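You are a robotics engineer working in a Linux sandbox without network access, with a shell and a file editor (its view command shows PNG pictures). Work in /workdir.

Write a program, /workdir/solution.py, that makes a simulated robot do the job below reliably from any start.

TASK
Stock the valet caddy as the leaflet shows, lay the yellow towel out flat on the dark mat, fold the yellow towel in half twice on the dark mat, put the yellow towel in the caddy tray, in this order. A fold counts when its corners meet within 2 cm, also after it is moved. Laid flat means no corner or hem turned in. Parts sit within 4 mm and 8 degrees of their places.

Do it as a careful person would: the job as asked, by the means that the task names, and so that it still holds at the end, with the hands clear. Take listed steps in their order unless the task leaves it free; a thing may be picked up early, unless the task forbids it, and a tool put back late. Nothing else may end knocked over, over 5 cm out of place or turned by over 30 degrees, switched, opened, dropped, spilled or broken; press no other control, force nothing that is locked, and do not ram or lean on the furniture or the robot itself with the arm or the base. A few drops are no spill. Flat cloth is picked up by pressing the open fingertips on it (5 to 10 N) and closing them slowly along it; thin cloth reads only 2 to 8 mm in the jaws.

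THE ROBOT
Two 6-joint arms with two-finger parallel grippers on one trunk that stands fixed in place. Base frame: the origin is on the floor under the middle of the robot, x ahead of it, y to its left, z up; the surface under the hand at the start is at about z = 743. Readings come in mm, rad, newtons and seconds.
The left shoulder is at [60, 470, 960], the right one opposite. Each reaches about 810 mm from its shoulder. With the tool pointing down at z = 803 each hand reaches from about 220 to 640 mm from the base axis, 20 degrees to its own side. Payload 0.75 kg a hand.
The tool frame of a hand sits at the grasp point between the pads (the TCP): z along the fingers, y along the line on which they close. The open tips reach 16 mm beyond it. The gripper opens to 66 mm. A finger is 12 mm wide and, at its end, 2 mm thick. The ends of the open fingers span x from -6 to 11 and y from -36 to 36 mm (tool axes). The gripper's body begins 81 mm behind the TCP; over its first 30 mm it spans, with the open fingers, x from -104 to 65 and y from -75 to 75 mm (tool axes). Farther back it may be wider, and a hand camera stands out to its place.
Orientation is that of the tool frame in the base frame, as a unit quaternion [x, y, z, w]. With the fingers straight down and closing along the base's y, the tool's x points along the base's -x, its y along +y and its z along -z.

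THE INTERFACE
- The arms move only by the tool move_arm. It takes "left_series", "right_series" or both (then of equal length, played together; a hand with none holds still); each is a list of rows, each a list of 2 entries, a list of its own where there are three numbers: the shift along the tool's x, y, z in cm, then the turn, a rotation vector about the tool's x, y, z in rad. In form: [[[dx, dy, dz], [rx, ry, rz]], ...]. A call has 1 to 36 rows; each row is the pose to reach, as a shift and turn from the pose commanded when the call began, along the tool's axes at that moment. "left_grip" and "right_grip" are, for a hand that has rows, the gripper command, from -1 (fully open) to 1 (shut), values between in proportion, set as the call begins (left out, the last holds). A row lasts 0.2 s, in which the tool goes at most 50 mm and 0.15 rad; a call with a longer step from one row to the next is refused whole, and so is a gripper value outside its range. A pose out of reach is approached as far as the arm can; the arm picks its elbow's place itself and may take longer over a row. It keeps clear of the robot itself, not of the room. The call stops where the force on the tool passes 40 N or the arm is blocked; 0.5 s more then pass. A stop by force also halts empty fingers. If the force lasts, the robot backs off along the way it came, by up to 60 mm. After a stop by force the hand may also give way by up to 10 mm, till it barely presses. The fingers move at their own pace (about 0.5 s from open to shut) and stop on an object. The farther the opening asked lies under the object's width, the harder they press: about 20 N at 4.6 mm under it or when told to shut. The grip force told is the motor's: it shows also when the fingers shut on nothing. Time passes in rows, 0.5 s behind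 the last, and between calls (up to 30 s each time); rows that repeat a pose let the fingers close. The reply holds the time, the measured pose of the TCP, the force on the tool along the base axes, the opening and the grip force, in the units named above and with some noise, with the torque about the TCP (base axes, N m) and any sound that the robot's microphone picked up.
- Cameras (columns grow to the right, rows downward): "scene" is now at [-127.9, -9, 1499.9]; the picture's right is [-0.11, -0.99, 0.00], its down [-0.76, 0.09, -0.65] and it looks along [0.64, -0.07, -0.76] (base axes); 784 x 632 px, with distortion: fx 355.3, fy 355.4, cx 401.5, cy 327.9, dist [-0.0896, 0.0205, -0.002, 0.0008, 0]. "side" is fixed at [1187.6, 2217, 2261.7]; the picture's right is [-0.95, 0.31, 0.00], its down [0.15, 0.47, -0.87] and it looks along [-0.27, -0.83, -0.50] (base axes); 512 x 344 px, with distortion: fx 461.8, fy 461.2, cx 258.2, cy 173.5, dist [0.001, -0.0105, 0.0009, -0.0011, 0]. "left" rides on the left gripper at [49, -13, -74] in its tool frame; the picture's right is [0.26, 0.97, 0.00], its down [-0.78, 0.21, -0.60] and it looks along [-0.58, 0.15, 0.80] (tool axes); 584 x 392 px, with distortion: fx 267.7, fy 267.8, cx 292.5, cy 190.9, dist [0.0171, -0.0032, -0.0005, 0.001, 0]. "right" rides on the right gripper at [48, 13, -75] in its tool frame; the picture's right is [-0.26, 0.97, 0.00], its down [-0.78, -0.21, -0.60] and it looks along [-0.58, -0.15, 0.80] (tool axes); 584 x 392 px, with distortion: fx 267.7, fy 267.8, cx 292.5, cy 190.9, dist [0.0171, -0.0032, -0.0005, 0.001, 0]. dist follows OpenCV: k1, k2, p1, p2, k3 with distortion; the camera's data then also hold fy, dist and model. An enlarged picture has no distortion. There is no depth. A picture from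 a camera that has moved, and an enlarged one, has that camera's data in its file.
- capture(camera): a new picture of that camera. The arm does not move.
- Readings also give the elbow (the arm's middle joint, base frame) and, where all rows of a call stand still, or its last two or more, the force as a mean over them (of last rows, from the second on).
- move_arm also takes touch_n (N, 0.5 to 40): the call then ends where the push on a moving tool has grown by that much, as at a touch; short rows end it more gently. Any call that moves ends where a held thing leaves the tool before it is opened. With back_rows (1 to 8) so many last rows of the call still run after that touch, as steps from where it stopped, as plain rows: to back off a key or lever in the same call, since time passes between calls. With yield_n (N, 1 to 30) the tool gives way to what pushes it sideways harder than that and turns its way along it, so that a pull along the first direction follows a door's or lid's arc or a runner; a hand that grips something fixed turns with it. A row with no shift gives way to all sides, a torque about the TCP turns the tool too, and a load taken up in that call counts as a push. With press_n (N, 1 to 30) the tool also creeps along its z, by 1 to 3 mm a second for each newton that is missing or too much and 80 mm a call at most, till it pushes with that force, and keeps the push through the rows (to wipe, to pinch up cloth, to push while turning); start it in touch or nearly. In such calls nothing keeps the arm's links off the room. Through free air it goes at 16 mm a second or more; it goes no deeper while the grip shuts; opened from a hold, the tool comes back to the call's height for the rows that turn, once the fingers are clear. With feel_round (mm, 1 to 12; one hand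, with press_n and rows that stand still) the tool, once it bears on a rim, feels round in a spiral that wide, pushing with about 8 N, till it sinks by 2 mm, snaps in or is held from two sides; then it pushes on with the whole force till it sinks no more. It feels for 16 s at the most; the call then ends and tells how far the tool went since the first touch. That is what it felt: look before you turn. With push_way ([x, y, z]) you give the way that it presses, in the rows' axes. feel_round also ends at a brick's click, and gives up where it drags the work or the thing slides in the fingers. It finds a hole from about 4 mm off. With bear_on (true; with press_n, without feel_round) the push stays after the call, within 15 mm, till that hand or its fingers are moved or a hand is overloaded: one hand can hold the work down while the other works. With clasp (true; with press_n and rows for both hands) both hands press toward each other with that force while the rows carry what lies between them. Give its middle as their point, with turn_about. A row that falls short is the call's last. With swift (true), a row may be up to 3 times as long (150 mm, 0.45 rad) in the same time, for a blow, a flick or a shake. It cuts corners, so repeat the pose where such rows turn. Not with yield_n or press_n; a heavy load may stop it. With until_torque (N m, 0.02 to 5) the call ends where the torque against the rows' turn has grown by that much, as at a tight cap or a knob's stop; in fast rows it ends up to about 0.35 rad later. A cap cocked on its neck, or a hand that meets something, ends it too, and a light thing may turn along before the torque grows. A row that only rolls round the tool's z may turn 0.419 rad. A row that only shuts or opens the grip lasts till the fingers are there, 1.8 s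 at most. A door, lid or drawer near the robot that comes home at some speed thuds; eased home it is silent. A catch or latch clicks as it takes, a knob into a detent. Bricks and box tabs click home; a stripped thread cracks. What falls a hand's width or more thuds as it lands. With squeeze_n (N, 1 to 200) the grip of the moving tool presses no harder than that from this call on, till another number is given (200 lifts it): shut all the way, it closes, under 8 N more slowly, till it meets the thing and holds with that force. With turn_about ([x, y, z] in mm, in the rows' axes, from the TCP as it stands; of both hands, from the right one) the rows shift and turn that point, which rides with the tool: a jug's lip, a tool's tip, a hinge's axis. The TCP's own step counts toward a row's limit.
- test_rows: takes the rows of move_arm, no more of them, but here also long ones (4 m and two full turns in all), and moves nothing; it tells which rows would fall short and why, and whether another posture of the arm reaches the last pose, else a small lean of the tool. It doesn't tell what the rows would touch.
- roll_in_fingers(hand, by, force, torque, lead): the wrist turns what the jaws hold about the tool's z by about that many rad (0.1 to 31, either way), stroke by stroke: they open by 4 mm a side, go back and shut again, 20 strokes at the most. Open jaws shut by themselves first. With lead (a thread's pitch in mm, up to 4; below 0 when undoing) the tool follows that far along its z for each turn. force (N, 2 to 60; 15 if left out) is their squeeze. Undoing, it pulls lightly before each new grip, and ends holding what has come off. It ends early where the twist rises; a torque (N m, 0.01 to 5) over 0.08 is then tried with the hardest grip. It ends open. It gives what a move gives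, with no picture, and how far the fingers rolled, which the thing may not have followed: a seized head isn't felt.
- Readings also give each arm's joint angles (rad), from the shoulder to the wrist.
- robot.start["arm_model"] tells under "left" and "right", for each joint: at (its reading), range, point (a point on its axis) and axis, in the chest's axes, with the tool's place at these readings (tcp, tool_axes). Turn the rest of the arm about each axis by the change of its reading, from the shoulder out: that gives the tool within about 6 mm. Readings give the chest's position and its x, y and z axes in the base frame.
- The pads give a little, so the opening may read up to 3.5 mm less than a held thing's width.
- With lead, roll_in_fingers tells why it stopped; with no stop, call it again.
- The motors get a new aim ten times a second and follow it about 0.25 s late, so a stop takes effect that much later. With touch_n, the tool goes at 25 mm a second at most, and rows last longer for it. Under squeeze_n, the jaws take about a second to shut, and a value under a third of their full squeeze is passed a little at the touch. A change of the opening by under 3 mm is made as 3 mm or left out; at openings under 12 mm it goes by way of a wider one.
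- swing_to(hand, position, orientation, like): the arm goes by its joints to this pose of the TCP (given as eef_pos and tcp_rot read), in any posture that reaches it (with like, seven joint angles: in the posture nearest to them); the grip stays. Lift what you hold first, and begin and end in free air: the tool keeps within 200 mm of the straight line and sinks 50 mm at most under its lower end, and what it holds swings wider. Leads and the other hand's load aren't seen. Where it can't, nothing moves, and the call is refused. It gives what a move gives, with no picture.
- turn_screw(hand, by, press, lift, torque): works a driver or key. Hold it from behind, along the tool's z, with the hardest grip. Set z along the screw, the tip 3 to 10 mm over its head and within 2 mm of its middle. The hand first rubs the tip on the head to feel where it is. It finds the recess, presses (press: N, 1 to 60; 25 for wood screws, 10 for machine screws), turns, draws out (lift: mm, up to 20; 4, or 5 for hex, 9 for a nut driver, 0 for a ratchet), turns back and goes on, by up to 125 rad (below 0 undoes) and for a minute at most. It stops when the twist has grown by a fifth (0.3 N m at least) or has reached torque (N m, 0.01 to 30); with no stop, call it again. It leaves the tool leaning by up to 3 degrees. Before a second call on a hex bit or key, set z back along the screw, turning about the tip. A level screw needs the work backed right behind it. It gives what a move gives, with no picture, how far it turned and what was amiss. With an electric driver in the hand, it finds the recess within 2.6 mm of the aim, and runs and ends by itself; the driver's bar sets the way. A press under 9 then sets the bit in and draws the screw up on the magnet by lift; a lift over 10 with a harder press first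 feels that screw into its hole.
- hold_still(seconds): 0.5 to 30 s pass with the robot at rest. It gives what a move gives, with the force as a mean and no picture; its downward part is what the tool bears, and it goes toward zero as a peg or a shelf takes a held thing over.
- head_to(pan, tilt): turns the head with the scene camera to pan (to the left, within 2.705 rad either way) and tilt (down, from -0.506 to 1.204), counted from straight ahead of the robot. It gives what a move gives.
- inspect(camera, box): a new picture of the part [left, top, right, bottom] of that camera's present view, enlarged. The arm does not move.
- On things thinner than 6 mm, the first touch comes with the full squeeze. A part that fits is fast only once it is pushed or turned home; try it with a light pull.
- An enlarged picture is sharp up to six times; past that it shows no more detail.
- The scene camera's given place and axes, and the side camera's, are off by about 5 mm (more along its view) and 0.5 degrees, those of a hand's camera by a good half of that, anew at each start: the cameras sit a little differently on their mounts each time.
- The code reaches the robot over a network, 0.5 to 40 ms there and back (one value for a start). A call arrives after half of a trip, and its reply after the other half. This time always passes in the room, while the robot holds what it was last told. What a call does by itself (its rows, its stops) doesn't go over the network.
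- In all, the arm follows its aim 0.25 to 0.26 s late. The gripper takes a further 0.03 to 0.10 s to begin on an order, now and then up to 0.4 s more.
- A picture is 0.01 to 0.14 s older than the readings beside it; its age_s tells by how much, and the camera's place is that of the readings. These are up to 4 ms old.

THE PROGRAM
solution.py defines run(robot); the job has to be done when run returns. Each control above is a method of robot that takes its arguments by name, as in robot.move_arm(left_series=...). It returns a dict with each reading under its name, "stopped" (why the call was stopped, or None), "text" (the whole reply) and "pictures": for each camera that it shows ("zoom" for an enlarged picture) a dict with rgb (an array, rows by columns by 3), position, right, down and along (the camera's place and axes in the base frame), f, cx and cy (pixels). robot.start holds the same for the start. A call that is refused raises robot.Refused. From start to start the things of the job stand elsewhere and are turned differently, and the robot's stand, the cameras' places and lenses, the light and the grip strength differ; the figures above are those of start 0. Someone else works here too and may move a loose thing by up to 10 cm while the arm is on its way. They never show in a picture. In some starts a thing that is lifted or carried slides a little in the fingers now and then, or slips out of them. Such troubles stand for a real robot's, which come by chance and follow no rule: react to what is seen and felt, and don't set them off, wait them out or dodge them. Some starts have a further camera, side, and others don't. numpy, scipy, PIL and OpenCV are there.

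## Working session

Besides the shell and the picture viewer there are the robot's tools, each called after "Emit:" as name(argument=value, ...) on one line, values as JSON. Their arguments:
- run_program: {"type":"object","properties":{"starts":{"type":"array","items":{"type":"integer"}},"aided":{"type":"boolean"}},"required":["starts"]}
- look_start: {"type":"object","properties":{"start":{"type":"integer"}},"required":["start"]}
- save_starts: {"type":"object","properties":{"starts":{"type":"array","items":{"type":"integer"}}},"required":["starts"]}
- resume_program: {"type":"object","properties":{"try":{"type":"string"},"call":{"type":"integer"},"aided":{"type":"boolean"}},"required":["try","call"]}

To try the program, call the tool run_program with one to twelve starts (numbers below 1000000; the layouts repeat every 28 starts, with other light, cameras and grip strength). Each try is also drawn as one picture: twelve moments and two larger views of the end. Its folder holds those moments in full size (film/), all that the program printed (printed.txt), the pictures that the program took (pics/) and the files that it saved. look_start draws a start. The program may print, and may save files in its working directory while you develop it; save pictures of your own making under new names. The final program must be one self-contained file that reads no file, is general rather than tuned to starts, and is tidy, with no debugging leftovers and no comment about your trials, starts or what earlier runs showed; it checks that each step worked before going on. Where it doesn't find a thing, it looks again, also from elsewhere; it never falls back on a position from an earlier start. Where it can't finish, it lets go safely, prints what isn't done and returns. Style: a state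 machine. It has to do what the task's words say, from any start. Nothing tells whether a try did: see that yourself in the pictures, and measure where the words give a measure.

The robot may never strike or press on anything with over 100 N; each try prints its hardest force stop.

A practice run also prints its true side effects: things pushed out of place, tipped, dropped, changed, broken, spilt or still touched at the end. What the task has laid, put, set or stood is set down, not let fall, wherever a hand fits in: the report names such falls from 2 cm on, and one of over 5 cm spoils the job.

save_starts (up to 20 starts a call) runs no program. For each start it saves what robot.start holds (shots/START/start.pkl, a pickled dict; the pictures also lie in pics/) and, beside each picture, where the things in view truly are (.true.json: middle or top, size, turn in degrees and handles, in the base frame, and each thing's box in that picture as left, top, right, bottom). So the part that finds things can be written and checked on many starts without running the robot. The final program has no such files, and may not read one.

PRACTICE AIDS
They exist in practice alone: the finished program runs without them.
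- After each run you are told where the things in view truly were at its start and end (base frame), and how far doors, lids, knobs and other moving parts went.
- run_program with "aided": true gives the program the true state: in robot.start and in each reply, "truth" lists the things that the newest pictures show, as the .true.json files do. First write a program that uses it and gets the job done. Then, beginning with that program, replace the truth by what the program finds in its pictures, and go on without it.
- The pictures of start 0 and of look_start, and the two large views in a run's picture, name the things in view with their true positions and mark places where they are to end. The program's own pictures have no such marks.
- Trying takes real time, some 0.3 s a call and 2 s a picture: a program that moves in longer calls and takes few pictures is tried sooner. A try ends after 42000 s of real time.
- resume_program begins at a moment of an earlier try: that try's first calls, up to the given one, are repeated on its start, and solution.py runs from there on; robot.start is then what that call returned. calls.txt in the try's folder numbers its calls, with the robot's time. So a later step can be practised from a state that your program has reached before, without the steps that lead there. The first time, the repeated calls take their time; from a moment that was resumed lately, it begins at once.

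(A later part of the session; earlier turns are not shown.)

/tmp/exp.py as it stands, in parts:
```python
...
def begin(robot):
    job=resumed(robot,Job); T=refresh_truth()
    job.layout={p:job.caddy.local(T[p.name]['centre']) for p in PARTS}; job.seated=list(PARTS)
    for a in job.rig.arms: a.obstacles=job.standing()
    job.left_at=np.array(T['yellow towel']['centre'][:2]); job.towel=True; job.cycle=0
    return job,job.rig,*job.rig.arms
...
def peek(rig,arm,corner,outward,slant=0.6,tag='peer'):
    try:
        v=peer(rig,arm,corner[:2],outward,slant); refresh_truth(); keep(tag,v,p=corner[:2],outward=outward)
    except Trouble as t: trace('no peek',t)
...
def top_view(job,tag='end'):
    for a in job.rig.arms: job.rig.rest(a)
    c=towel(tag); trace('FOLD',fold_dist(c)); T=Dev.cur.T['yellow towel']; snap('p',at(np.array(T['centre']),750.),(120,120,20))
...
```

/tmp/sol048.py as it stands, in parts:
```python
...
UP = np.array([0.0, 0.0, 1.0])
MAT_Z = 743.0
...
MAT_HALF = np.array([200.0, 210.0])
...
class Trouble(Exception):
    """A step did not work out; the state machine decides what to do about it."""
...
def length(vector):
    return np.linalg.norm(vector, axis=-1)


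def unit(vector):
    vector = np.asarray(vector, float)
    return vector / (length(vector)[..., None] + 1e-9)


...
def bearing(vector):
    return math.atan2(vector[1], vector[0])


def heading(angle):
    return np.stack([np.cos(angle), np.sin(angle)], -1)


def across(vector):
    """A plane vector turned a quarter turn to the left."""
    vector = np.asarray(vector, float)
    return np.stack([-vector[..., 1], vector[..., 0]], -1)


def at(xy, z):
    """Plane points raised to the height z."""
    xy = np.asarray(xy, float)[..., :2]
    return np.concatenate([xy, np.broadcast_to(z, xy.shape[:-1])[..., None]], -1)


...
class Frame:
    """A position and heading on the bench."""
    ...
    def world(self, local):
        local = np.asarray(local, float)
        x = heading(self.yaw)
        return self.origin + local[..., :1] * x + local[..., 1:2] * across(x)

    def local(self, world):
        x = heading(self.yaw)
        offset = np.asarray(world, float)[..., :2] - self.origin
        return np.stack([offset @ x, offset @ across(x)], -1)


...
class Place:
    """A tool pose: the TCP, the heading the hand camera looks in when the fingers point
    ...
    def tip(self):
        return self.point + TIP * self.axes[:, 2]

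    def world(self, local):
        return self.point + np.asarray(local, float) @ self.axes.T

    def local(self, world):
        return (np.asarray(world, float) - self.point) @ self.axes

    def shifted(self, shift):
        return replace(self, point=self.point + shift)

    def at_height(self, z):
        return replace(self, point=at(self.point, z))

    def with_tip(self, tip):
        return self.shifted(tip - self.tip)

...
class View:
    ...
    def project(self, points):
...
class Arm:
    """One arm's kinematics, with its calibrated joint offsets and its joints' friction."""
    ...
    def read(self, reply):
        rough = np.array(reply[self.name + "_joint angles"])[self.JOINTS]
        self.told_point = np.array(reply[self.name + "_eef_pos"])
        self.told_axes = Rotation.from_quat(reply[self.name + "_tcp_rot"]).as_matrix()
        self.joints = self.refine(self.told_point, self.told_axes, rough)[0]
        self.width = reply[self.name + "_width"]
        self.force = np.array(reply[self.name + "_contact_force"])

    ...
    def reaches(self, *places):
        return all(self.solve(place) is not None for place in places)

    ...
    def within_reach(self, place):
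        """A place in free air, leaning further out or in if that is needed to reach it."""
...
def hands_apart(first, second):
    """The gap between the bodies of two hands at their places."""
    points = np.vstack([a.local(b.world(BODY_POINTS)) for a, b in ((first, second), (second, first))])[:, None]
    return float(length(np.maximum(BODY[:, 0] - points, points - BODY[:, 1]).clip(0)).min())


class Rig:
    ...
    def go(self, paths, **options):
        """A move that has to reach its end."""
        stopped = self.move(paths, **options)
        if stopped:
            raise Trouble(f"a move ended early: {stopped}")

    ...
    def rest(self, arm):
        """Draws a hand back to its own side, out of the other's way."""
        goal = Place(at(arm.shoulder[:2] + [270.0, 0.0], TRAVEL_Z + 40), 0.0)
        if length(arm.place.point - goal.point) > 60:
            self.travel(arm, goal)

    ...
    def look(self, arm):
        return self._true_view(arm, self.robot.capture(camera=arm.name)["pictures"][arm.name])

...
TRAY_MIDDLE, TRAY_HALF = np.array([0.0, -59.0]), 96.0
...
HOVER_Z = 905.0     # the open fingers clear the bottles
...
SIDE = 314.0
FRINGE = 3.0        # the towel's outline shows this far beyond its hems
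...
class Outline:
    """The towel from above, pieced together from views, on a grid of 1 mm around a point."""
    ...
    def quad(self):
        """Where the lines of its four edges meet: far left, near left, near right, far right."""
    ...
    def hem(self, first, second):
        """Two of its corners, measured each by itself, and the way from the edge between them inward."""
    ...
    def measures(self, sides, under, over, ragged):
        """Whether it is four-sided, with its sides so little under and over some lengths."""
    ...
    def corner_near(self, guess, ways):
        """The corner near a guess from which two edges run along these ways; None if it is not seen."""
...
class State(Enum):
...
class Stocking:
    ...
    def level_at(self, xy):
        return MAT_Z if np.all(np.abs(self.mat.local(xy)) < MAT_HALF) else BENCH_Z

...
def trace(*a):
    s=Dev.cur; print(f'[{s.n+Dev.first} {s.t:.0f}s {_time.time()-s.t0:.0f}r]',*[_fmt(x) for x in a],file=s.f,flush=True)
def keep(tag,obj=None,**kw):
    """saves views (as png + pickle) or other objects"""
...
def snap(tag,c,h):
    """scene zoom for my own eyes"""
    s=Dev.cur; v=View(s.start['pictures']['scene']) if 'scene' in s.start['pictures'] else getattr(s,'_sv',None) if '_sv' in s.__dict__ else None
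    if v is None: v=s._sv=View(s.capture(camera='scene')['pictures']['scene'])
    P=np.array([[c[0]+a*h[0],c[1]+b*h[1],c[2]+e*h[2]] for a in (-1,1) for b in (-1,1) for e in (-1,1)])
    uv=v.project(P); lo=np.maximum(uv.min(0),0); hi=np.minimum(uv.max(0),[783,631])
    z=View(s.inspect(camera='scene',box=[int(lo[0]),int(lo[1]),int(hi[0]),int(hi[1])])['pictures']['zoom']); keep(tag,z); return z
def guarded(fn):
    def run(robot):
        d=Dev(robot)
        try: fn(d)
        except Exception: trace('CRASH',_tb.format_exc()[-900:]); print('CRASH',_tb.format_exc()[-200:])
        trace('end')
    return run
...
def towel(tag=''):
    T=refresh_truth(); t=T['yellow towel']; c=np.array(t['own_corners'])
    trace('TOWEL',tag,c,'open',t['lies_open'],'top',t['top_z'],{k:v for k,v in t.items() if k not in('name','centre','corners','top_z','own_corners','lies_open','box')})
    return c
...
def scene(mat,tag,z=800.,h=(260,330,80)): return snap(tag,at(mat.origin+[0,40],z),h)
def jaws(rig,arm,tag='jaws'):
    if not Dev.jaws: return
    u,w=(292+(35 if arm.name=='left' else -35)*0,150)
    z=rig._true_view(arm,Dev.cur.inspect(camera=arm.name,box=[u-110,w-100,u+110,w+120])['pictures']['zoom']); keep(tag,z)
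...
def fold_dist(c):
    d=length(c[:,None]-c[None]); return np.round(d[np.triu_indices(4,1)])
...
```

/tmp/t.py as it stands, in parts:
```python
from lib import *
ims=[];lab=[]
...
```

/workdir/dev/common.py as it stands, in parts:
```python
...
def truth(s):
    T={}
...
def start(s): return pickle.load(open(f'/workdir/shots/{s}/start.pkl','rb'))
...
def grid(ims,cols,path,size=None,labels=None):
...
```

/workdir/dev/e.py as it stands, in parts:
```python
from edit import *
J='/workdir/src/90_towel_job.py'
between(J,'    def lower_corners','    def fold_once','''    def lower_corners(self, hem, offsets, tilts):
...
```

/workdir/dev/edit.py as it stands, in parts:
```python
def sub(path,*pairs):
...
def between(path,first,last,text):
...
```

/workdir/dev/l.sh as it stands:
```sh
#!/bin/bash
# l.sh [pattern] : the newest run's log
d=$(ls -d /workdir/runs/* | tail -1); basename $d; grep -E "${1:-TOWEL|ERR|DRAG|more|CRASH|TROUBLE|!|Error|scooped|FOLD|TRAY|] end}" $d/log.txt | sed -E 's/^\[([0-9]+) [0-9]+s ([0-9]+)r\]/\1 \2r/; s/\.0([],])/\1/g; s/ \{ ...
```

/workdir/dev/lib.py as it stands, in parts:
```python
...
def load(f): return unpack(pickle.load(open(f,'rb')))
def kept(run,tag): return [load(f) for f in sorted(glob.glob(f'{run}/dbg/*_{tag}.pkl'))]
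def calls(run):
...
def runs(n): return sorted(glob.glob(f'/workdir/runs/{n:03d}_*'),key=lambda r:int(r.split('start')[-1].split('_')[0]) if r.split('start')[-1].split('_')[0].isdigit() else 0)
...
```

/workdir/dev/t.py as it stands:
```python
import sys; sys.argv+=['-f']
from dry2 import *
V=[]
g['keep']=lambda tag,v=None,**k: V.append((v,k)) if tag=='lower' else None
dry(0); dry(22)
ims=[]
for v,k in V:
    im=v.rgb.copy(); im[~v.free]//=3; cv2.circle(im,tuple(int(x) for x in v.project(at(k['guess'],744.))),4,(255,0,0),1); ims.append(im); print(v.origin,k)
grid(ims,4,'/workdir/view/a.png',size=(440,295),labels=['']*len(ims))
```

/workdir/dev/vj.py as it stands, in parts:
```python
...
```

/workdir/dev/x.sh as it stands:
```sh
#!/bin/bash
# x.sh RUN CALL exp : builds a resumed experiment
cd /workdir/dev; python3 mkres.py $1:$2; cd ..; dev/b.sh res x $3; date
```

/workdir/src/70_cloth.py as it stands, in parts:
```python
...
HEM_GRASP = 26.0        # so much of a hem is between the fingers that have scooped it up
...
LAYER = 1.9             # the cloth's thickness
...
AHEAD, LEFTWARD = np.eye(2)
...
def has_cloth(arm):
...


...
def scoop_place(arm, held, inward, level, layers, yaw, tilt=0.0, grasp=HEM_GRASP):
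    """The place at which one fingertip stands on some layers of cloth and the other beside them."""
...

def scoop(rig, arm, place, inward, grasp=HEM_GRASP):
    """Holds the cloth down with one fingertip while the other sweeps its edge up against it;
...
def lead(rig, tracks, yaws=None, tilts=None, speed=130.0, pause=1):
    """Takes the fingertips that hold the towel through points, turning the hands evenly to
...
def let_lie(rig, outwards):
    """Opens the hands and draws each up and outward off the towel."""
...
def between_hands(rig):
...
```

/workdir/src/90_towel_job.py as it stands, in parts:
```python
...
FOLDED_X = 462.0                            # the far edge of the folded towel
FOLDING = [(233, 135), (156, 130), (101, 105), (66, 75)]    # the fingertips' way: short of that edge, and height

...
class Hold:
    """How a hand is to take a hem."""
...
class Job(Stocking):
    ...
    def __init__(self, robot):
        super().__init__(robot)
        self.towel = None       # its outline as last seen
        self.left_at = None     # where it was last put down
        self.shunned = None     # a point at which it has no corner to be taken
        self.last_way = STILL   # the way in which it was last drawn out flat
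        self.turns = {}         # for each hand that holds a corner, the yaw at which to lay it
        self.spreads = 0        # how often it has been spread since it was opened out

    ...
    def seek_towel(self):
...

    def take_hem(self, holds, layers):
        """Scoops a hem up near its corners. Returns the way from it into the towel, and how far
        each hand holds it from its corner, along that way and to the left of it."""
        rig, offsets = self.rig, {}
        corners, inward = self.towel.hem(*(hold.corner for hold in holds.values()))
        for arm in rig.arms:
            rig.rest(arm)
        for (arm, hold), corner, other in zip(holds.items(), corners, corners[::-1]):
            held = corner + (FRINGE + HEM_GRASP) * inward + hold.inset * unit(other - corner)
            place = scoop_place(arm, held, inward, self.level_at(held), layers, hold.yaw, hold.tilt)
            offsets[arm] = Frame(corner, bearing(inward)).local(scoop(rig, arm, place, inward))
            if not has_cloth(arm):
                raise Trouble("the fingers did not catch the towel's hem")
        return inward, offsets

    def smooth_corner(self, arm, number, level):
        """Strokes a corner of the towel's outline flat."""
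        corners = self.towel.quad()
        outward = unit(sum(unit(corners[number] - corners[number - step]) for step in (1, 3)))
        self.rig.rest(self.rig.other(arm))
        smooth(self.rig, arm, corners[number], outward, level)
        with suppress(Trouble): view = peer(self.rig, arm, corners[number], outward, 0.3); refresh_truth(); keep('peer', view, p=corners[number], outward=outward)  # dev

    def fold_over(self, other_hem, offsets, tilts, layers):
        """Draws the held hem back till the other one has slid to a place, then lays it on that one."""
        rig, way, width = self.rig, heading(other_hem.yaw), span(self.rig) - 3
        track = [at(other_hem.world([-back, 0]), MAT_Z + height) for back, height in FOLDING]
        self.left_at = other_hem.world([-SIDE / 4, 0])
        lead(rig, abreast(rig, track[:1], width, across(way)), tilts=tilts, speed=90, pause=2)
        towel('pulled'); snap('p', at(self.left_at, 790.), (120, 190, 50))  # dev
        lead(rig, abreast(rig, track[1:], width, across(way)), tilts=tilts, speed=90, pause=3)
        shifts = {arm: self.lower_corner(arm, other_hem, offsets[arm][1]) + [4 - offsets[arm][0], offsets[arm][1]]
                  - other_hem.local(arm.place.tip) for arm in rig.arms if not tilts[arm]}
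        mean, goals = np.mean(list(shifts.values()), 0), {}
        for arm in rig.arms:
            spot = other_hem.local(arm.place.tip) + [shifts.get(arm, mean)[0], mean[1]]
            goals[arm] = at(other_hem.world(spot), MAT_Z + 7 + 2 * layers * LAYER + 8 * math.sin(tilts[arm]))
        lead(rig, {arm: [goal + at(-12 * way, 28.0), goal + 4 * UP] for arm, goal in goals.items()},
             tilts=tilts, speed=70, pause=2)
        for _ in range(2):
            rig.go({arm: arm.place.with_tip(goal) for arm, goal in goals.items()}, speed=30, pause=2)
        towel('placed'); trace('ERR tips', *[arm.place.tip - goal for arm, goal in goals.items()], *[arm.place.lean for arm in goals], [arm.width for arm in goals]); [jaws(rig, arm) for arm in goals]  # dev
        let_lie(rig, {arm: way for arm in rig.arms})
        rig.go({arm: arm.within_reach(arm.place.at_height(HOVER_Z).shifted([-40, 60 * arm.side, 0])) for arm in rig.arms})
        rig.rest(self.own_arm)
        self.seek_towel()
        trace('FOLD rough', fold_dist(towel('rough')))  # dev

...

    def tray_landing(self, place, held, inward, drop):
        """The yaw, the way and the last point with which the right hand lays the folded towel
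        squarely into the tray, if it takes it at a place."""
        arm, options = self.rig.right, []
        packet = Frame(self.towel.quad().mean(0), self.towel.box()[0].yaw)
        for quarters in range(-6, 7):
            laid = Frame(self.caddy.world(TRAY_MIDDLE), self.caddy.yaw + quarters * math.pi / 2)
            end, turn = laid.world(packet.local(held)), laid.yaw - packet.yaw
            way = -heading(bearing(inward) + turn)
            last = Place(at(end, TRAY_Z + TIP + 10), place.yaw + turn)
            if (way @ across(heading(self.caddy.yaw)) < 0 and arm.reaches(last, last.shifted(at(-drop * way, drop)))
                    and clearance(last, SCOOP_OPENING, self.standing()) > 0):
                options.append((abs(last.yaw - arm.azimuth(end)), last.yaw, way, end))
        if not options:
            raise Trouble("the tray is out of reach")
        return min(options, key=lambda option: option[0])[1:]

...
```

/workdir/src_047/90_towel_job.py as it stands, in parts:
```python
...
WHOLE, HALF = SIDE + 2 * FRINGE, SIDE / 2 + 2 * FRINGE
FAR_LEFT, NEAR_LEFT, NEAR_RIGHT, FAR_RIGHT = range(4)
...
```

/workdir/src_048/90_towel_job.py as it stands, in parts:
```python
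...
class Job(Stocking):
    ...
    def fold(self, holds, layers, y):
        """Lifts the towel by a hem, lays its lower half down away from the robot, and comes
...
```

View /workdir/view/a.png

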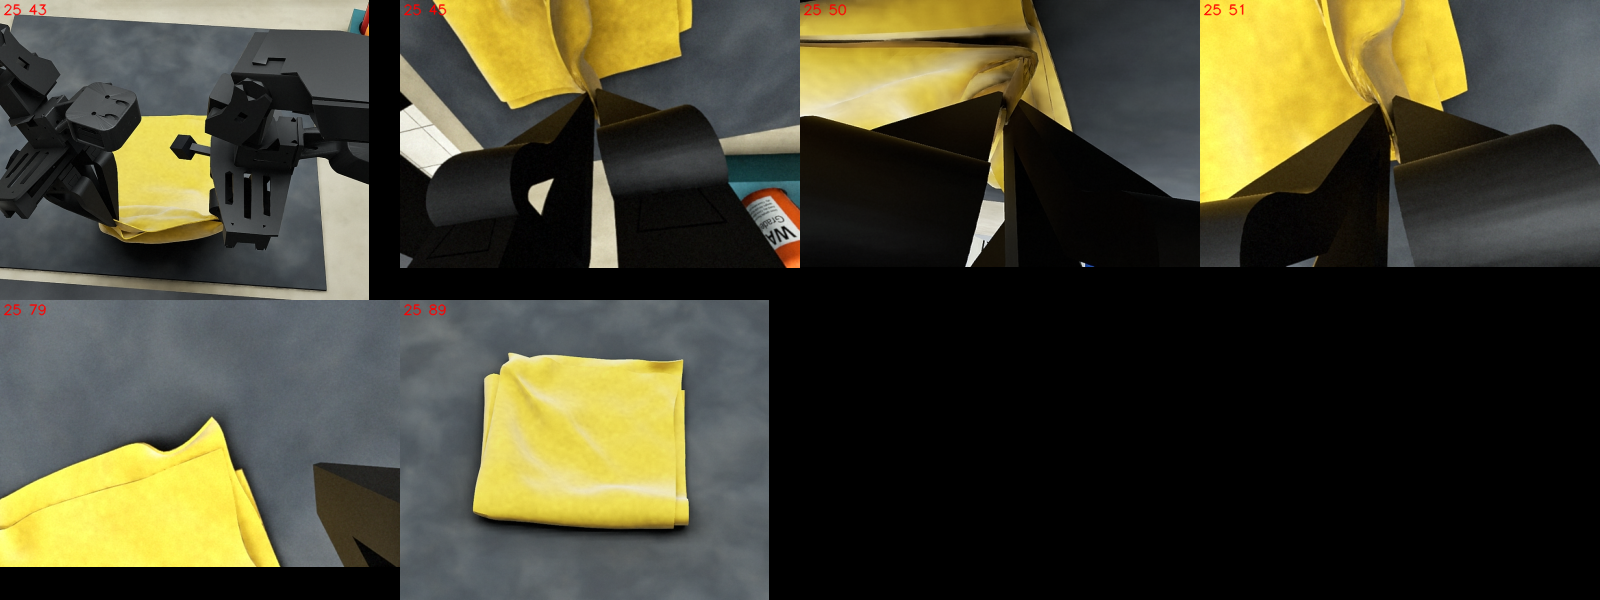

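```bash
cd /workdir/dev; head -c 900 lib.py; cat > /tmp/r.py <<'EOF'
from lib import *
st=pickle.load(open('/workdir/shots/0/start.pkl','rb'))
R=Arm('right',st)
for x,tilts in ((315,(.55,.65,.75)),(330,(.55,.65,.75)),(425,(0,.15,.3,.4)),(442,(0,.15,.3,.4))):
  for t in tilts:
    o=[]
    for dip in (0,.15,.3):
        ys=[y for y in range(-100,300,2) if R.reaches(Place(np.zeros(3),0.,np.array([t,dip])).with_tip(np.array([x,y,752.])))]
        o.append(max(ys))
    print(x,t,o)
import json
for n in range(28):
    T={t['name']:t for t in json.load(open(glob.glob(f'/workdir/shots/{n}/pics/*scene.true.json')[0]))}
    m=T['dark mat']; c=T['valet caddy']; t=T['caddy tray']
    F=Frame(np.array(c['centre'][:2]),math.radians(c['yaw'])); b=F.world([[-69,126],[69,126]])
    print(n,m.get('top',m.get('centre'))[:2],t.get('top',t.get('centre'))[:2],c['yaw'],np.round(b).astype(int).tolist(),end=' | ' if n%2==0 else '\n')
EOF
PYTHONPATH=. python3 /tmp/r.py | sed 's/\.0//g'
```

```text
"""offline access to the program's code and to kept data"""
import glob,pickle,sys,os,json
import numpy as np, cv2
sys.path.insert(0,'/workdir/dev')
from common import truth,start,loadpic,grid
np.set_printoptions(linewidth=200,suppress=True,precision=2)
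def trace(*a): pass
def keep(*a,**k): pass
for _f in sorted(glob.glob('/workdir/src/*.py')): exec(compile(open(_f).read(),_f,'exec'),globals())
def unpack(o):
    if isinstance(o,tuple) and len(o)==2 and isinstance(o[0],str):
        if o[0]=='View':
            v=View.__new__(View); v.__dict__.update(o[1]); v.rgb=cv2.imdecode(v.rgb,1); v.free=cv2.imdecode(v.free,0)>0; return v
        if o[0] in('Frame','Place'): return globals()[o[0]](**o[1])
    if isinstance(o,list): return [unpack(x) for x in o]
    if isinstance(o,dict): return {k:unpack(x) for k,x in o.items()}
    return o
def load(f): return unpack(pickle.load(open(f,'rb')))
def Traceback (most recent call last):
  File "/tmp/r.py", line 1, in <module>
    from lib import *
  File "/workdir/dev/lib.py", line 3, in <module>
    import numpy as np, cv2
ModuleNotFoundError: No module named 'cv2'
```

```bash
cd /workdir/dev; cp /tmp/r.py t.py; python3 t.py | sed 's/\.0//g'
```

```text
315 0.55 [74, 104, 130]
315 0.65 [74, 102, 128]
315 0.75 [70, 98, 122]
330 0.55 [70, 100, 126]
330 0.65 [70, 98, 124]
330 0.75 [66, 94, 118]
425 0 [-26, 6, 34]
425 0.15 [-2, 30, 58]
425 0.3 [16, 46, 74]
425 0.4 [24, 56, 82]
442 0 [-40, -8, 20]
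442 0.15 [-14, 16, 44]
442 0.3 [6, 36, 64]
442 0.4 [14, 46, 72]Traceback (most recent call last):
  File "/workdir/dev/t.py", line 13, in <module>
    T={t['name']:t for t in json.load(open(glob.glob(f'/workdir/shots/{n}/pics/*scene.true.json')[0]))}
       ~^^^^^^^^
TypeError: string indices must be integers, not 'str'
```

```bash
cd /workdir/dev; cat > t.py <<'EOF'
from lib import *
rows=[]
for n in range(28):
    T=truth(n)
    m=T['dark mat']; c=T['valet caddy']
    F=Frame(np.array(c['centre'][:2]),math.radians(c['yaw'])); b=F.world([[-69,126],[0,126],[69,126]])
    rows.append((list(map(int,m.get('top',m.get('centre'))[1::-1])),n,np.round(F.world(TRAY_MIDDLE)).astype(int).tolist(),int(c['yaw']),np.round(b).astype(int).tolist()))
for r in sorted(rows): print(str(r).replace(' ',''))
EOF
python3 t.py
```

```text
([-160,485],5,[501,-634],-31,[[537,-439],[596,-475],[655,-511]])
([-110,435],4,[377,-604],-47,[[465,-428],[512,-478],[559,-529]])
([-110,435],18,[421,-566],16,[[304,-407],[370,-388],[437,-369]])
([-110,435],27,[527,-602],26,[[384,-466],[446,-436],[508,-406]])
([-110,485],0,[511,-585],27,[[365,-451],[427,-420],[488,-388]])
([-110,485],2,[497,-595],-1,[[431,-409],[500,-410],[569,-411]])
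([-110,485],7,[432,-486],-83,[[608,-395],[616,-464],[624,-532]])
([-110,485],20,[383,-451],-96,[[575,-402],[567,-470],[560,-539]])
([-110,485],24,[415,-536],-72,[[570,-413],[591,-479],[612,-545]])
([-60,435],1,[477,-567],40,[[305,-470],[358,-425],[411,-381]])
([-60,435],8,[434,-541],16,[[317,-382],[383,-363],[450,-344]])
([-60,435],10,[491,-421],-169,[[594,-590],[526,-603],[458,-616]])
([-60,435],12,[365,-519],-39,[[428,-332],[481,-375],[535,-419]])
([-60,435],13,[356,-541],6,[[268,-364],[337,-357],[405,-349]])
([-60,435],14,[358,-477],-73,[[514,-357],[534,-423],[555,-489]])
([-60,435],15,[495,-486],68,[[297,-481],[323,-417],[349,-353]])
([-60,435],17,[395,-470],-100,[[589,-434],[577,-502],[565,-570]])
([-60,435],21,[358,-454],-87,[[539,-376],[543,-444],[546,-513]])
([-10,385],3,[329,-413],-96,[[521,-364],[513,-432],[506,-501]])
([-10,435],19,[453,-409],88,[[266,-472],[268,-403],[270,-334]])
([40,385],22,[427,-375],96,[[250,-463],[243,-394],[235,-326]])
([40,435],6,[412,-420],-69,[[560,-289],[585,-354],[609,-418]])
([40,435],9,[425,-406],-56,[[540,-245],[578,-303],[617,-360]])
([40,435],11,[422,-483],2,[[347,-300],[416,-298],[485,-296]])
([40,435],16,[404,-454],7,[[313,-278],[382,-270],[450,-262]])
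([40,435],23,[496,-440],20,[[368,-290],[433,-267],[498,-243]])
([40,435],25,[501,-423],-12,[[472,-227],[539,-242],[607,-256]])
([40,435],26,[488,-301],165,[[507,-498],[440,-480],[374,-462]])
```

```bash
cd /workdir/dev; cat > t.py <<'EOF'
from lib import *
for sp in (100,110,120):
  for tn in (.6,.65,.7):
    print(sp,tn,[round(hands_apart(Place(np.zeros(3),0.,np.array([tn,0])).with_tip(np.array([0,0,0.])),Place(np.zeros(3),0.,np.array([tf,0])).with_tip(np.array([sp,0,0.])))) for tf in (0,.1,.15,.2,.25,.3)])
EOF
python3 t.py
```

```text
100 0.6 [42, 33, 26, 17, 9, 1]
100 0.65 [48, 41, 33, 25, 16, 8]
100 0.7 [52, 48, 40, 32, 24, 15]
110 0.6 [49, 43, 35, 27, 19, 11]
110 0.65 [54, 49, 43, 34, 26, 17]
110 0.7 [59, 56, 50, 42, 33, 25]
120 0.6 [55, 51, 45, 37, 29, 20]
120 0.65 [60, 58, 53, 44, 36, 27]
120 0.7 [66, 64, 60, 52, 43, 34]
```

```bash
cd /workdir/dev; cat > t.py <<'EOF'
from edit import *
p='/workdir/src/90_towel_job.py'
between(p,'    def take_hem(self, holds, layers):','    def smooth_corner(','''    def hem_places(self, holds, layers):
        """For each hand its corner and the place at which to scoop the hem up; and the way inward."""
        corners, inward = self.towel.hem(*(hold.corner for hold in holds.values()))
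        places = {}
        for (arm, hold), corner, other in zip(holds.items(), corners, corners[::-1]):
            held = corner + (FRINGE + HEM_GRASP) * inward + hold.inset * unit(other - corner)
            places[arm] = scoop_place(arm, held, inward, self.level_at(held), layers, hold.yaw, hold.tilt)
        return dict(zip(holds, corners)), places, inward

    def take_hem(self, holds, layers):
        """Scoops a hem up near its corners. Returns the way from it into the towel, and how far
        each hand holds it from its corner, along that way and to the left of it."""
        rig, offsets = self.rig, {}
        corners, places, inward = self.hem_places(holds, layers)
        for arm in rig.arms:
            rig.rest(arm)
        for arm, place in places.items():
            offsets[arm] = Frame(corners[arm], bearing(inward)).local(scoop(rig, arm, place, inward))
            if not has_cloth(arm):
                raise Trouble("the fingers did not catch the towel's hem")
        return inward, offsets

''')
between(p,'    def fold_over(','    def tray_landing(','''    def fold(self, holds, layers, slide):
        """Lifts a hem and draws it back till the other one has slid so far; then lays it on that one."""
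        rig, tilts = self.rig, {arm: hold.tilt for arm, hold in holds.items()}
        way, offsets = self.take_hem(holds, layers)
        other_hem = Frame(between_hands(rig) + (SIDE - HEM_GRASP - slide) * way, bearing(way))
        tracks = {arm: [at(other_hem.world([-back, 0.99 * other_hem.local(arm.place.tip)[1]]), MAT_Z + height)
                        for back, height in [(SIDE - HEM_GRASP - slide - 10, 70)] + FOLDING] for arm in holds}
        self.left_at = other_hem.world([-SIDE / 4, 0])
        towel('held'); trace('ERR held', *offsets.values(), slide, [arm.width for arm in holds])  # dev
        lead(rig, {arm: track[:2] for arm, track in tracks.items()}, tilts=tilts, speed=90, pause=2)
        towel('pulled'); snap('p', at(self.left_at, 790.), (120, 190, 50))  # dev
        lead(rig, {arm: track[2:] for arm, track in tracks.items()}, tilts=tilts, speed=90, pause=3)
        shifts = {arm: self.lower_corner(arm, other_hem, offsets[arm][1]) + offsets[arm] * [-1, 1]
                  - other_hem.local(arm.place.tip) for arm in holds if tilts[arm] < 0.4}
        mean, goals = np.mean(list(shifts.values()), 0), {}
        for arm in holds:
            spot = other_hem.local(arm.place.tip) + [shifts.get(arm, mean)[0] - UNFURLING[layers], mean[1]]
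            goals[arm] = at(other_hem.world(spot), MAT_Z + 7 + 2 * layers * LAYER + 8 * math.sin(tilts[arm]))
        lead(rig, {arm: [goal + at(-12 * way, 28.0), goal + 4 * UP] for arm, goal in goals.items()},
             tilts=tilts, speed=70, pause=2)
        for _ in range(2):
            rig.go({arm: arm.place.with_tip(goal) for arm, goal in goals.items()}, speed=30, pause=2)
        towel('placed'); trace('ERR tips', *[arm.place.tip - goal for arm, goal in goals.items()], *[arm.place.lean for arm in goals], [arm.width for arm in goals]); [jaws(rig, arm) for arm in goals]  # dev
        let_lie(rig, {arm: way for arm in holds})
        rig.go({arm: arm.within_reach(arm.place.at_height(HOVER_Z).shifted([-20, 60 * arm.side, 0])) for arm in holds})
        rig.rest(max(tilts, key=tilts.get))
        self.seek_towel()
        trace('FOLD rough', fold_dist(towel('rough')))  # dev

    def lower_corner(self, arm, hem, inset):
        """The corner of the lying hem that a hand sees ahead of it, in that hem's frame."""
        way, guess = heading(hem.yaw), hem.world([0, hem.local(arm.place.tip)[1] - inset])
        view = self.rig.look(arm)
        corner = Outline([view], guess, 200).corner_near(guess, [-way, np.sign(inset) * across(way)])
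        keep('lower', view, guess=guess, side=arm.side); trace('ERR lower', arm.name, guess, corner)  # dev
        if corner is None:
            raise Trouble("the towel's other hem is not to be seen")
        return hem.local(corner)

    def fold_once(self):
        """Lays the near hem on the far one."""
        left, right = self.rig.arms
        slide = self.towel.quad()[[FAR_LEFT, FAR_RIGHT], 0].mean() - FOLDED_X
        self.fold({left: Hold(NEAR_LEFT, math.pi / 2), right: Hold(NEAR_RIGHT, -math.pi / 2)}, 1, slide)
        sides, self.shunned, self.spreads = np.tile([HALF, WHOLE], 2), self.left_at - SIDE / 4 * AHEAD, 0
        if not self.towel.measures(sides, 30, 30, 40):
            raise Trouble("the first fold is not even")
        self.smooth_corner(left, FAR_LEFT, MAT_Z + 2 * LAYER)
        self.smooth_corner(right, FAR_RIGHT, MAT_Z + 2 * LAYER)
        self.seek_towel().measures(sides, 25, 25, 25)
        trace('FOLD1', fold_dist(towel('fold1')))  # dev
        if np.sort(fold_dist(towel('fold1')))[1] > 28: raise Trouble('truly bad')  # dev
        return State.FOLD_AGAIN

    def sideways_folds(self):
        """The holds and slides with which both hands can lay one end of the folded towel on the
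        other, each with the strain that it puts on their reach."""
        for (near, far), numbers in itertools.product(itertools.permutations(self.rig.arms),
                                                      ((NEAR_LEFT, FAR_LEFT), (NEAR_RIGHT, FAR_RIGHT))):
            holds = {near: Hold(numbers[0], 0.0, tilt=0.65, inset=20.0), far: Hold(numbers[1], 0.0, tilt=0.2)}
            corners, places, way = self.hem_places(holds, 2)
            if not all(places.values()) or hands_apart(*places.values()) < 12:
                continue
            for slide in range(0, 221, 10):
                spine = np.array(list(corners.values())) + (SIDE / 2 - 5 - slide) * way
                if np.all(np.abs(self.mat.local(spine)) < MAT_HALF + [15, 0]):
                    with suppress(Trouble):
                        ends = [place.shifted(at((SIDE - 2 * HEM_GRASP - slide + 10) * way, 10.0)) for place in places.values()]
                        yield slide / 1000 + sum(length(arm.within_reach(end).lean - end.lean) + abs(heading(end.yaw) @ way) / 2
                                                 for arm, end in zip(places, ends)), holds, slide

    def fold_again(self):
        """Lays one end of the folded towel on the other."""
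        strain, holds, slide = min(self.sideways_folds(), key=lambda option: option[0], default=(math.inf, None, None))
        trace('VARIANT fold2', strain, [(arm.name, hold.corner) for arm, hold in (holds or {}).items()], slide)  # dev
        if strain > 0.9:
            raise Trouble("the towel's ends are out of reach")
        self.fold(holds, 2, slide)
        self.stack = FAR_RIGHT if FAR_LEFT in [hold.corner for hold in holds.values()] else FAR_LEFT
        self.shunned = self.left_at - SIDE / 4 * AHEAD
        if not self.towel.measures(HALF, 35, 35, 40):
            raise Trouble("the second fold is not even")
        trace('FOLD2', fold_dist(towel('fold2')))  # dev
        if fold_dist(towel('fold2')).max() > 40: raise Trouble('truly bad')  # dev
        return State.STOW

''')
sub(p,("FOLDING = [(233, 135), (156, 130), (101, 105), (66, 75)]    # the fingertips' way: short of that edge, and height",
"""FOLDING = [(197, 175), (155, 135), (101, 105), (66, 75)]    # the fingertips' way: short of the other hem, and height
UNFURLING = {1: -4.0, 2: 8.0}               # so far a hem of so many layers creeps on when it is let go"""),
("        self.spreads = 0  ","        self.stack = None       # the corner of the folded towel at which its own four corners lie\n        self.spreads = 0  "))
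EOF
python3 t.py; cd ..; grep -n "mat = \|self.mat *=" src/*.py | head; cat > exp/x4.py <<'EOF'
def main(robot):
    job,rig,L,R=begin(robot)
    job.seek_towel(); job.fold_again(); rig.rest(L)
    q=job.towel.quad(); c=q[job.stack]; peek(rig,R,c,unit(c-q.mean(0)),0.5)
    top_view(job)
run=guarded(main)
EOF
dev/x.sh 057_start25 735 x4
```

```text
src/30_calibration.py:96:        arm.offsets, arm.mount, mat = unpack(values, arm)
src/80_stock.py:32:        self.mat = self.caddy = self.layout = self.part = None
src/80_stock.py:59:        mat = self.mat or rough_mat(self.first_views)
src/80_stock.py:64:        self.mat = rough_mat([view for _, view in shots])
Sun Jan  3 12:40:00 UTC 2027
```

Emit:
resume_program(try="057_start25", call=735, aided=true)

```text
start 25: the program ran to its end; ended at 1233 s after 37 calls; force stops 0; side effects: valet towel is still touched; picture: runs/061_start25/film.png
truly, at the start (base frame, mm): valet caddy middle [513.0, -365.0, 760.0], turned -12.0 degrees; glass cleaner bottle middle [269.0, 479.0, 800.0], turned -76.0 degrees; wax bottle middle [342.0, 296.0, 800.0], turned -97.0 degrees; wheel cleaner bottle middle [330.0, 376.0, 800.0], turned -14.0 degrees; touch-up paint stick middle [415.0, 500.0, 782.0], turned -47.0 degrees; lacquer stick middle [256.0, 340.0, 782.0], turned -54.0 degrees; door seal stick middle [331.0, 453.0, 782.0], turned 34.0 degrees; lock oil stick middle [273.0, 421.0, 782.0], turned -161.0 degrees; yellow towel middle [552.0, 447.0, 755.0], its own corners [[557.0, 467.0, 741.0], [617.0, 397.0, 741.0], [540.0, 395.0, 753.0], [470.0, 579.0, 741.0]], 29% lying open; dark mat top [435.0, 40.0, 743.0], turned -90.0 degrees; caddy tray top [501.0, -423.0, 744.0], turned -12.0 degrees
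truly, at the end (base frame, mm): valet caddy middle [513.0, -365.0, 760.0], turned -12.0 degrees; glass cleaner bottle middle [471.0, -227.0, 808.0], turned -130.0 degrees; wax bottle middle [539.0, -241.0, 808.0], turned 67.0 degrees; wheel cleaner bottle middle [606.0, -255.0, 808.0], turned -84.0 degrees; touch-up paint stick middle [452.0, -284.0, 790.0], turned -146.0 degrees; lacquer stick middle [502.0, -293.0, 790.0], turned 38.0 degrees; door seal stick middle [552.0, -303.0, 790.0], turned -10.0 degrees; lock oil stick middle [602.0, -313.0, 790.0], turned 176.0 degrees; yellow towel middle [389.0, -69.0, 788.0], its own corners [[478.0, 45.0, 746.0], [441.0, -121.0, 884.0], [449.0, -122.0, 881.0], [475.0, 44.0, 757.0]], 29% lying open; dark mat top [435.0, 40.0, 743.0], turned -90.0 degrees; caddy tray top [501.0, -423.0, 744.0], turned -12.0 degrees; valet leaflet middle [797.0, -66.0, 873.0], turned -84.0 degrees
CRASH )
    ~~~~~~^^^^^^^^^^^^^^^^^^^^^^^^^^^^^^^^^^^^^^^
  File "solution.py", line 498, in go
    raise Trouble(f"a move ended early: {stopped}")
<run_path>.Trouble: a move ended early: a hand fell short
```

```bash
cd /workdir; dev/l.sh 'TOWEL|ERR|CRASH|peek|FOLD|] end|Trouble|VARI'; cd dev; python3 vj.py 4 400 300 61 25:jaws,p,peer,lower
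```

```text
061_start25
745 16r VARIANT fold2 0.39 [[left,2],[right,3]] 170
767 112r TOWEL held [[460,202,746],[440,-75,764],[448,-76,760],[456,201,757]] open 0.46 top 773.00
767 112r ERR held [23.8,-27.3] [30.6,18.9] 170 [2.90,3.40]
769 127r TOWEL pulled [[477,53,745],[446,-155,923],[454,-156,920],[473,52,757]] open 0.34 top 930.00
772 135r CRASH Traceback (most recent call last):
    raise Trouble(f"a move ended early: {stopped}")
<run_path>.Trouble: a move ended early: a hand fell short
772 135r end
```

View /workdir/view/a.png

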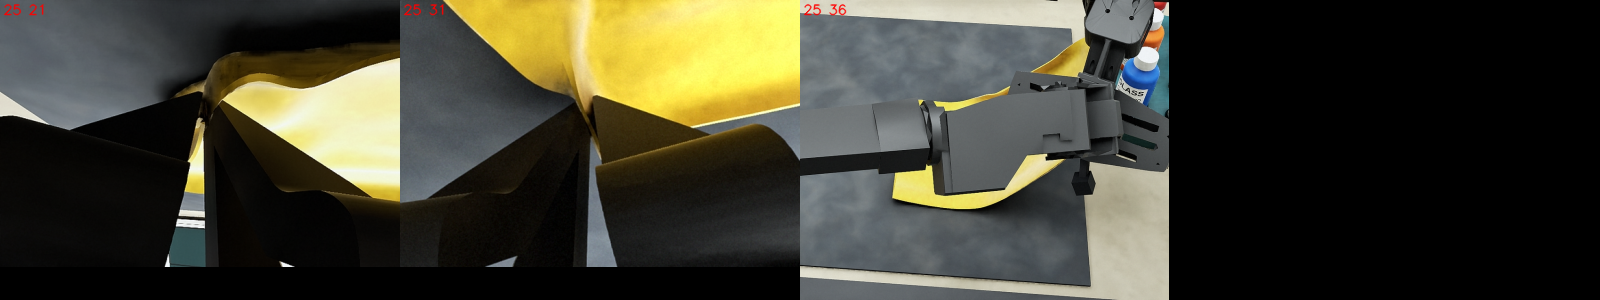

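```bash
cd /workdir/dev; cat > t.py <<'EOF'
from lib import *
r=runs(61)[0]; cs=calls(r); d=pickle.load(open(r+'/job.pkl','rb'))
st=pickle.load(open('/workdir/shots/25/start.pkl','rb')); A=[Arm(n,st) for n in ('left','right')]
for a,c in zip(A,d['arms']): a.offsets=c['offsets']
for c in cs[-4:]:
    if c[1]=='move_arm':
        print(c[0],len(c[2]['left_series']),[l for l in c[3]['text'].split('\n') if not l.startswith(('left_','right_','chest','head','time'))][:3].__str__()[:500])
        for a in A: a.read(c[3]); print(a.place.tip,a.place.yaw,a.place.lean,a.joints)
        print(hands_apart(A[0].place,A[1].place))
EOF
python3 t.py
```

```text
37 14 ['right hand out of reach, approached as far as the arm can: row 4 (row 4: the arm would meet the other arm; short by 11.0 mm and 0.0 rad)', "left joints allow a turn about the tool's z of: [4.189, -1.745]", "right joints allow a turn about the tool's z of: [2.094, -3.84]"]
[ 336.38 -116.89  891.32] -0.38701185552979 [ 0.65 -0.35] [ 1.33  0.77  1.09 -0.76  0.82  1.26]
[ 439.37 -118.14  879.98] 0.05288396177205679 [0.2  0.01] [ 0.83  0.53  1.38 -0.23  1.1   0.82]
22.504606114730784
```

```bash
cd /workdir; sed -i 's/holds = {near: Hold(numbers\[0\], 0.0, tilt=0.65, inset=20.0), far: Hold(numbers\[1\], 0.0, tilt=0.2)}/holds = {near: Hold(numbers[0], 0.0, tilt=0.65, inset=16.0), far: Hold(numbers[1], 0.0)}/' src/90_towel_job.py; dev/x.sh 057_start25 735 x4
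```

```text
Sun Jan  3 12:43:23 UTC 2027
```

Emit:
resume_program(try="057_start25", call=735, aided=true)

```text
start 25: the program ran to its end; ended at 1244 s after 41 calls; force stops 0; side effects: valet towel is still touched; picture: runs/062_start25/film.png
truly, at the start (base frame, mm): valet caddy middle [513.0, -365.0, 760.0], turned -12.0 degrees; glass cleaner bottle middle [269.0, 479.0, 800.0], turned -76.0 degrees; wax bottle middle [342.0, 296.0, 800.0], turned -97.0 degrees; wheel cleaner bottle middle [330.0, 376.0, 800.0], turned -14.0 degrees; touch-up paint stick middle [415.0, 500.0, 782.0], turned -47.0 degrees; lacquer stick middle [256.0, 340.0, 782.0], turned -54.0 degrees; door seal stick middle [331.0, 453.0, 782.0], turned 34.0 degrees; lock oil stick middle [273.0, 421.0, 782.0], turned -161.0 degrees; yellow towel middle [552.0, 447.0, 755.0], its own corners [[557.0, 467.0, 741.0], [617.0, 397.0, 741.0], [540.0, 395.0, 753.0], [470.0, 579.0, 741.0]], 29% lying open; dark mat top [435.0, 40.0, 743.0], turned -90.0 degrees; caddy tray top [501.0, -423.0, 744.0], turned -12.0 degrees
truly, at the end (base frame, mm): valet caddy middle [513.0, -365.0, 760.0], turned -12.0 degrees; glass cleaner bottle middle [471.0, -227.0, 808.0], turned -130.0 degrees; wax bottle middle [539.0, -241.0, 808.0], turned 67.0 degrees; wheel cleaner bottle middle [606.0, -255.0, 808.0], turned -84.0 degrees; touch-up paint stick middle [452.0, -284.0, 790.0], turned -146.0 degrees; lacquer stick middle [502.0, -293.0, 790.0], turned 38.0 degrees; door seal stick middle [552.0, -303.0, 790.0], turned -10.0 degrees; lock oil stick middle [602.0, -313.0, 790.0], turned 176.0 degrees; yellow towel middle [398.0, -71.0, 762.0], its own corners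 [[481.0, 21.0, 746.0], [448.0, -57.0, 817.0], [457.0, -63.0, 814.0], [478.0, 17.0, 758.0]], 28% lying open; dark mat top [435.0, 40.0, 743.0], turned -90.0 degrees; caddy tray top [501.0, -423.0, 744.0], turned -12.0 degrees; valet leaflet middle [797.0, -66.0, 873.0], turned -84.0 degrees
CRASH ^^^^^^^^^^^^^^^^^^^^^^^^^^^^^
  File "solution.py", line 2192, in lower_corner
    raise Trouble("the towel's other hem is not to be seen")
<run_path>.Trouble: the towel's other hem is not to be seen
```

```bash
cd /workdir; dev/l.sh 'TOWEL|ERR|CRASH|peek|FOLD|] end|Trouble|VARI'; cd dev; python3 vj.py 4 400 300 62 25:jaws,p,peer,lower:33-200
```

```text
062_start25
748 24r VARIANT fold2 0.47 [[left,2],[right,3]] 200
770 133r TOWEL held [[460,202,746],[448,-76,763],[456,-82,759],[456,202,757]] open 0.46 top 771.00
770 133r ERR held [22.8,-22.7] [29.8,20.1] 200 [9.20,2.70]
772 149r TOWEL pulled [[481,22,745],[449,-186,927],[458,-192,924],[478,19,757]] open 0.34 top 932.00
776 166r ERR lower right [459.9,14.4] None
776 166r CRASH Traceback (most recent call last):
    raise Trouble("the towel's other hem is not to be seen")
<run_path>.Trouble: the towel's other hem is not to be seen
776 166r end
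```

View /workdir/view/a.png

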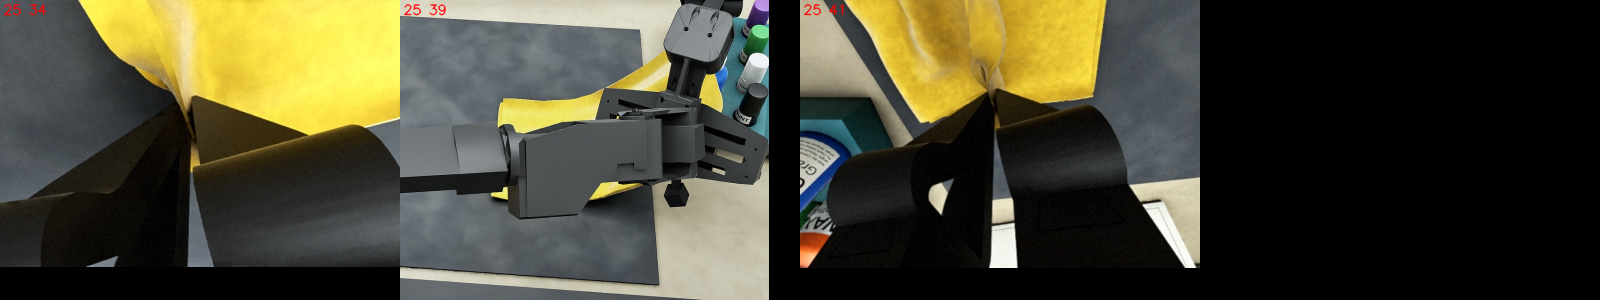

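```bash
cd /workdir/dev; cat > t.py <<'EOF'
from edit import *
p='/workdir/src/90_towel_job.py'
sub(p,('''        tracks = {arm: [at(other_hem.world([-back, 0.99 * other_hem.local(arm.place.tip)[1]]), MAT_Z + height)
''','''        tracks = {arm: [at(other_hem.world([-back, 0]) + 0.99 * (arm.place.tip[:2] - between_hands(rig)), MAT_Z + height)
'''),
(", (101, 105), (66, 75)]",", (101, 110)]"),
("[goal + at(-12 * way, 28.0), goal + 4 * UP]","[goal + at(-40 * way, 64.0), goal + at(-12 * way, 28.0), goal + 4 * UP]"),
("range(0, 221, 10)","range(20, 221, 20)"),
('''        corner = Outline([view], guess, 200).corner_near(guess, [-way, np.sign(inset) * across(way)])
''','''        corner = Outline([view], guess, 200).corner_near(guess, [-way, np.sign(inset) * across(way)])
'''))
EOF
python3 t.py; cd ..; dev/x.sh 057_start25 735 x4
```

```text
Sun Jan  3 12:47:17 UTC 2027
```

Emit:
resume_program(try="057_start25", call=735, aided=true)

```text
start 25: the program ran to its end; ended at 1259 s after 56 calls; force stops 0; side effects: none; picture: runs/063_start25/film.png
truly, at the start (base frame, mm): valet caddy middle [513.0, -365.0, 760.0], turned -12.0 degrees; glass cleaner bottle middle [269.0, 479.0, 800.0], turned -76.0 degrees; wax bottle middle [342.0, 296.0, 800.0], turned -97.0 degrees; wheel cleaner bottle middle [330.0, 376.0, 800.0], turned -14.0 degrees; touch-up paint stick middle [415.0, 500.0, 782.0], turned -47.0 degrees; lacquer stick middle [256.0, 340.0, 782.0], turned -54.0 degrees; door seal stick middle [331.0, 453.0, 782.0], turned 34.0 degrees; lock oil stick middle [273.0, 421.0, 782.0], turned -161.0 degrees; yellow towel middle [552.0, 447.0, 755.0], its own corners [[557.0, 467.0, 741.0], [617.0, 397.0, 741.0], [540.0, 395.0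, 753.0], [470.0, 579.0, 741.0]], 29% lying open; dark mat top [435.0, 40.0, 743.0], turned -90.0 degrees; caddy tray top [501.0, -423.0, 744.0], turned -12.0 degrees
truly, at the end (base frame, mm): valet caddy middle [513.0, -365.0, 760.0], turned -12.0 degrees; glass cleaner bottle middle [471.0, -227.0, 808.0], turned -130.0 degrees; wax bottle middle [539.0, -241.0, 808.0], turned 67.0 degrees; wheel cleaner bottle middle [606.0, -255.0, 808.0], turned -84.0 degrees; touch-up paint stick middle [452.0, -284.0, 790.0], turned -146.0 degrees; lacquer stick middle [502.0, -293.0, 790.0], turned 38.0 degrees; door seal stick middle [552.0, -303.0, 790.0], turned -10.0 degrees; lock oil stick middle [602.0, -313.0, 790.0], turned 176.0 degrees; yellow towel middle [411.0, -47.0, 750.0], its own corners [[486.0, 13.0, 744.0], [479.0, -54.0, 763.0], [490.0, -42.0, 778.0], [489.0, 7.0, 753.0]], 23% lying open; dark mat top [435.0, 40.0, 743.0], turned -90.0 degrees; caddy tray top [501.0, -423.0, 744.0], turned -12.0 degrees; valet leaflet middle [797.0, -66.0, 873.0], turned -84.0 degrees
CRASH 239, in fold_again
    if fold_dist(towel('fold2')).max() > 40: raise Trouble('truly bad')  # dev
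                                             ^^^^^^^^^^^^^^^^^^^^^^^^^^
<run_path>.Trouble: truly bad
```

```bash
cd /workdir; dev/l.sh 'TOWEL|ERR|CRASH|peek|FOLD|] end|Trouble|VARI'; cd dev; python3 vj.py 3 400 300 63 25:jaws,p,peer,lower:40-200
```

```text
063_start25
748 24r VARIANT fold2 0.47 [[left,2],[right,3]] 200
768 107r TOWEL held [[461,202,746],[450,-79,761],[450,-80,763],[459,201,758]] open 0.45 top 772.00
768 107r ERR held [26.1,-23.3] [28.6,20.1] 200 [10.50,3.20]
770 125r TOWEL pulled [[485,19,744],[455,-187,926],[455,-188,928],[485,15,757]] open 0.34 top 937.00
774 139r ERR lower right [453.7,14] [490.2,21.4]
778 167r TOWEL placed [[485,13,744],[482,-22,761],[481,-23,763],[491,7,748]] open 0.23 top 772.00
778 167r ERR tips [-0.47,0.99,-2.98] [-0.78,0.39,-2.53] [0.6,-0.24] [0.17,0.2] [10.50,3.20]
789 199r TOWEL rough [[486,13,744],[479,-54,763],[490,-42,778],[489,7,753]] open 0.23 top 782.00
789 199r FOLD rough [70,65,11,22,63,55]
790 200r TOWEL fold2 [[486,13,744],[479,-54,763],[490,-42,778],[489,7,753]] open 0.23 top 782.00
790 200r FOLD2 [70,65,11,22,63,55]
791 201r TOWEL fold2 [[486,13,744],[479,-54,763],[490,-42,778],[489,7,753]] open 0.23 top 782.00
791 201r CRASH Traceback (most recent call last):
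    if fold_dist(towel('fold2')).max() > 40: raise Trouble('truly bad')  # dev
<run_path>.Trouble: truly bad
791 201r end
```

View /workdir/view/a.png

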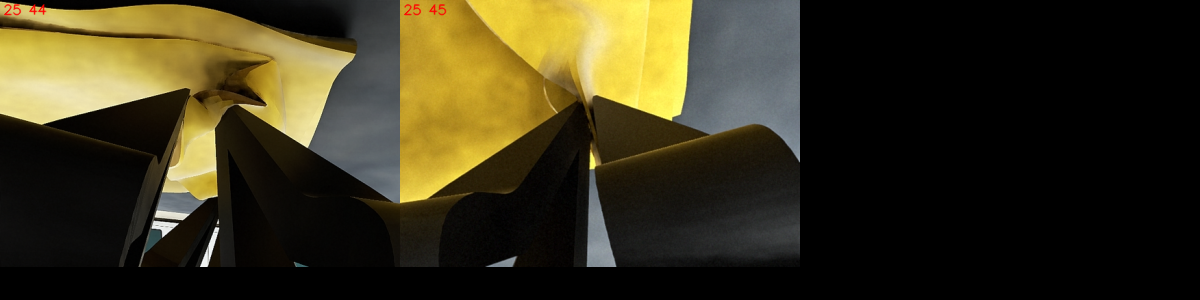

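```bash
cd /workdir/dev; cat > t.py <<'EOF'
from lib import *
r=runs(63)[0]
k=kept(r,'scan')[-1]; v=k['obj'][-1]; uv=v.project(np.array([411,-47,750.])).astype(int)
ims=[kept(r,'lower')[0]['obj'].rgb, v.rgb[max(uv[1]-90,0):uv[1]+90,uv[0]-130:uv[0]+130]]
grid(ims,2,'/workdir/view/a.png',size=(584,392))
EOF
python3 t.py
```

```text
(no output)
```

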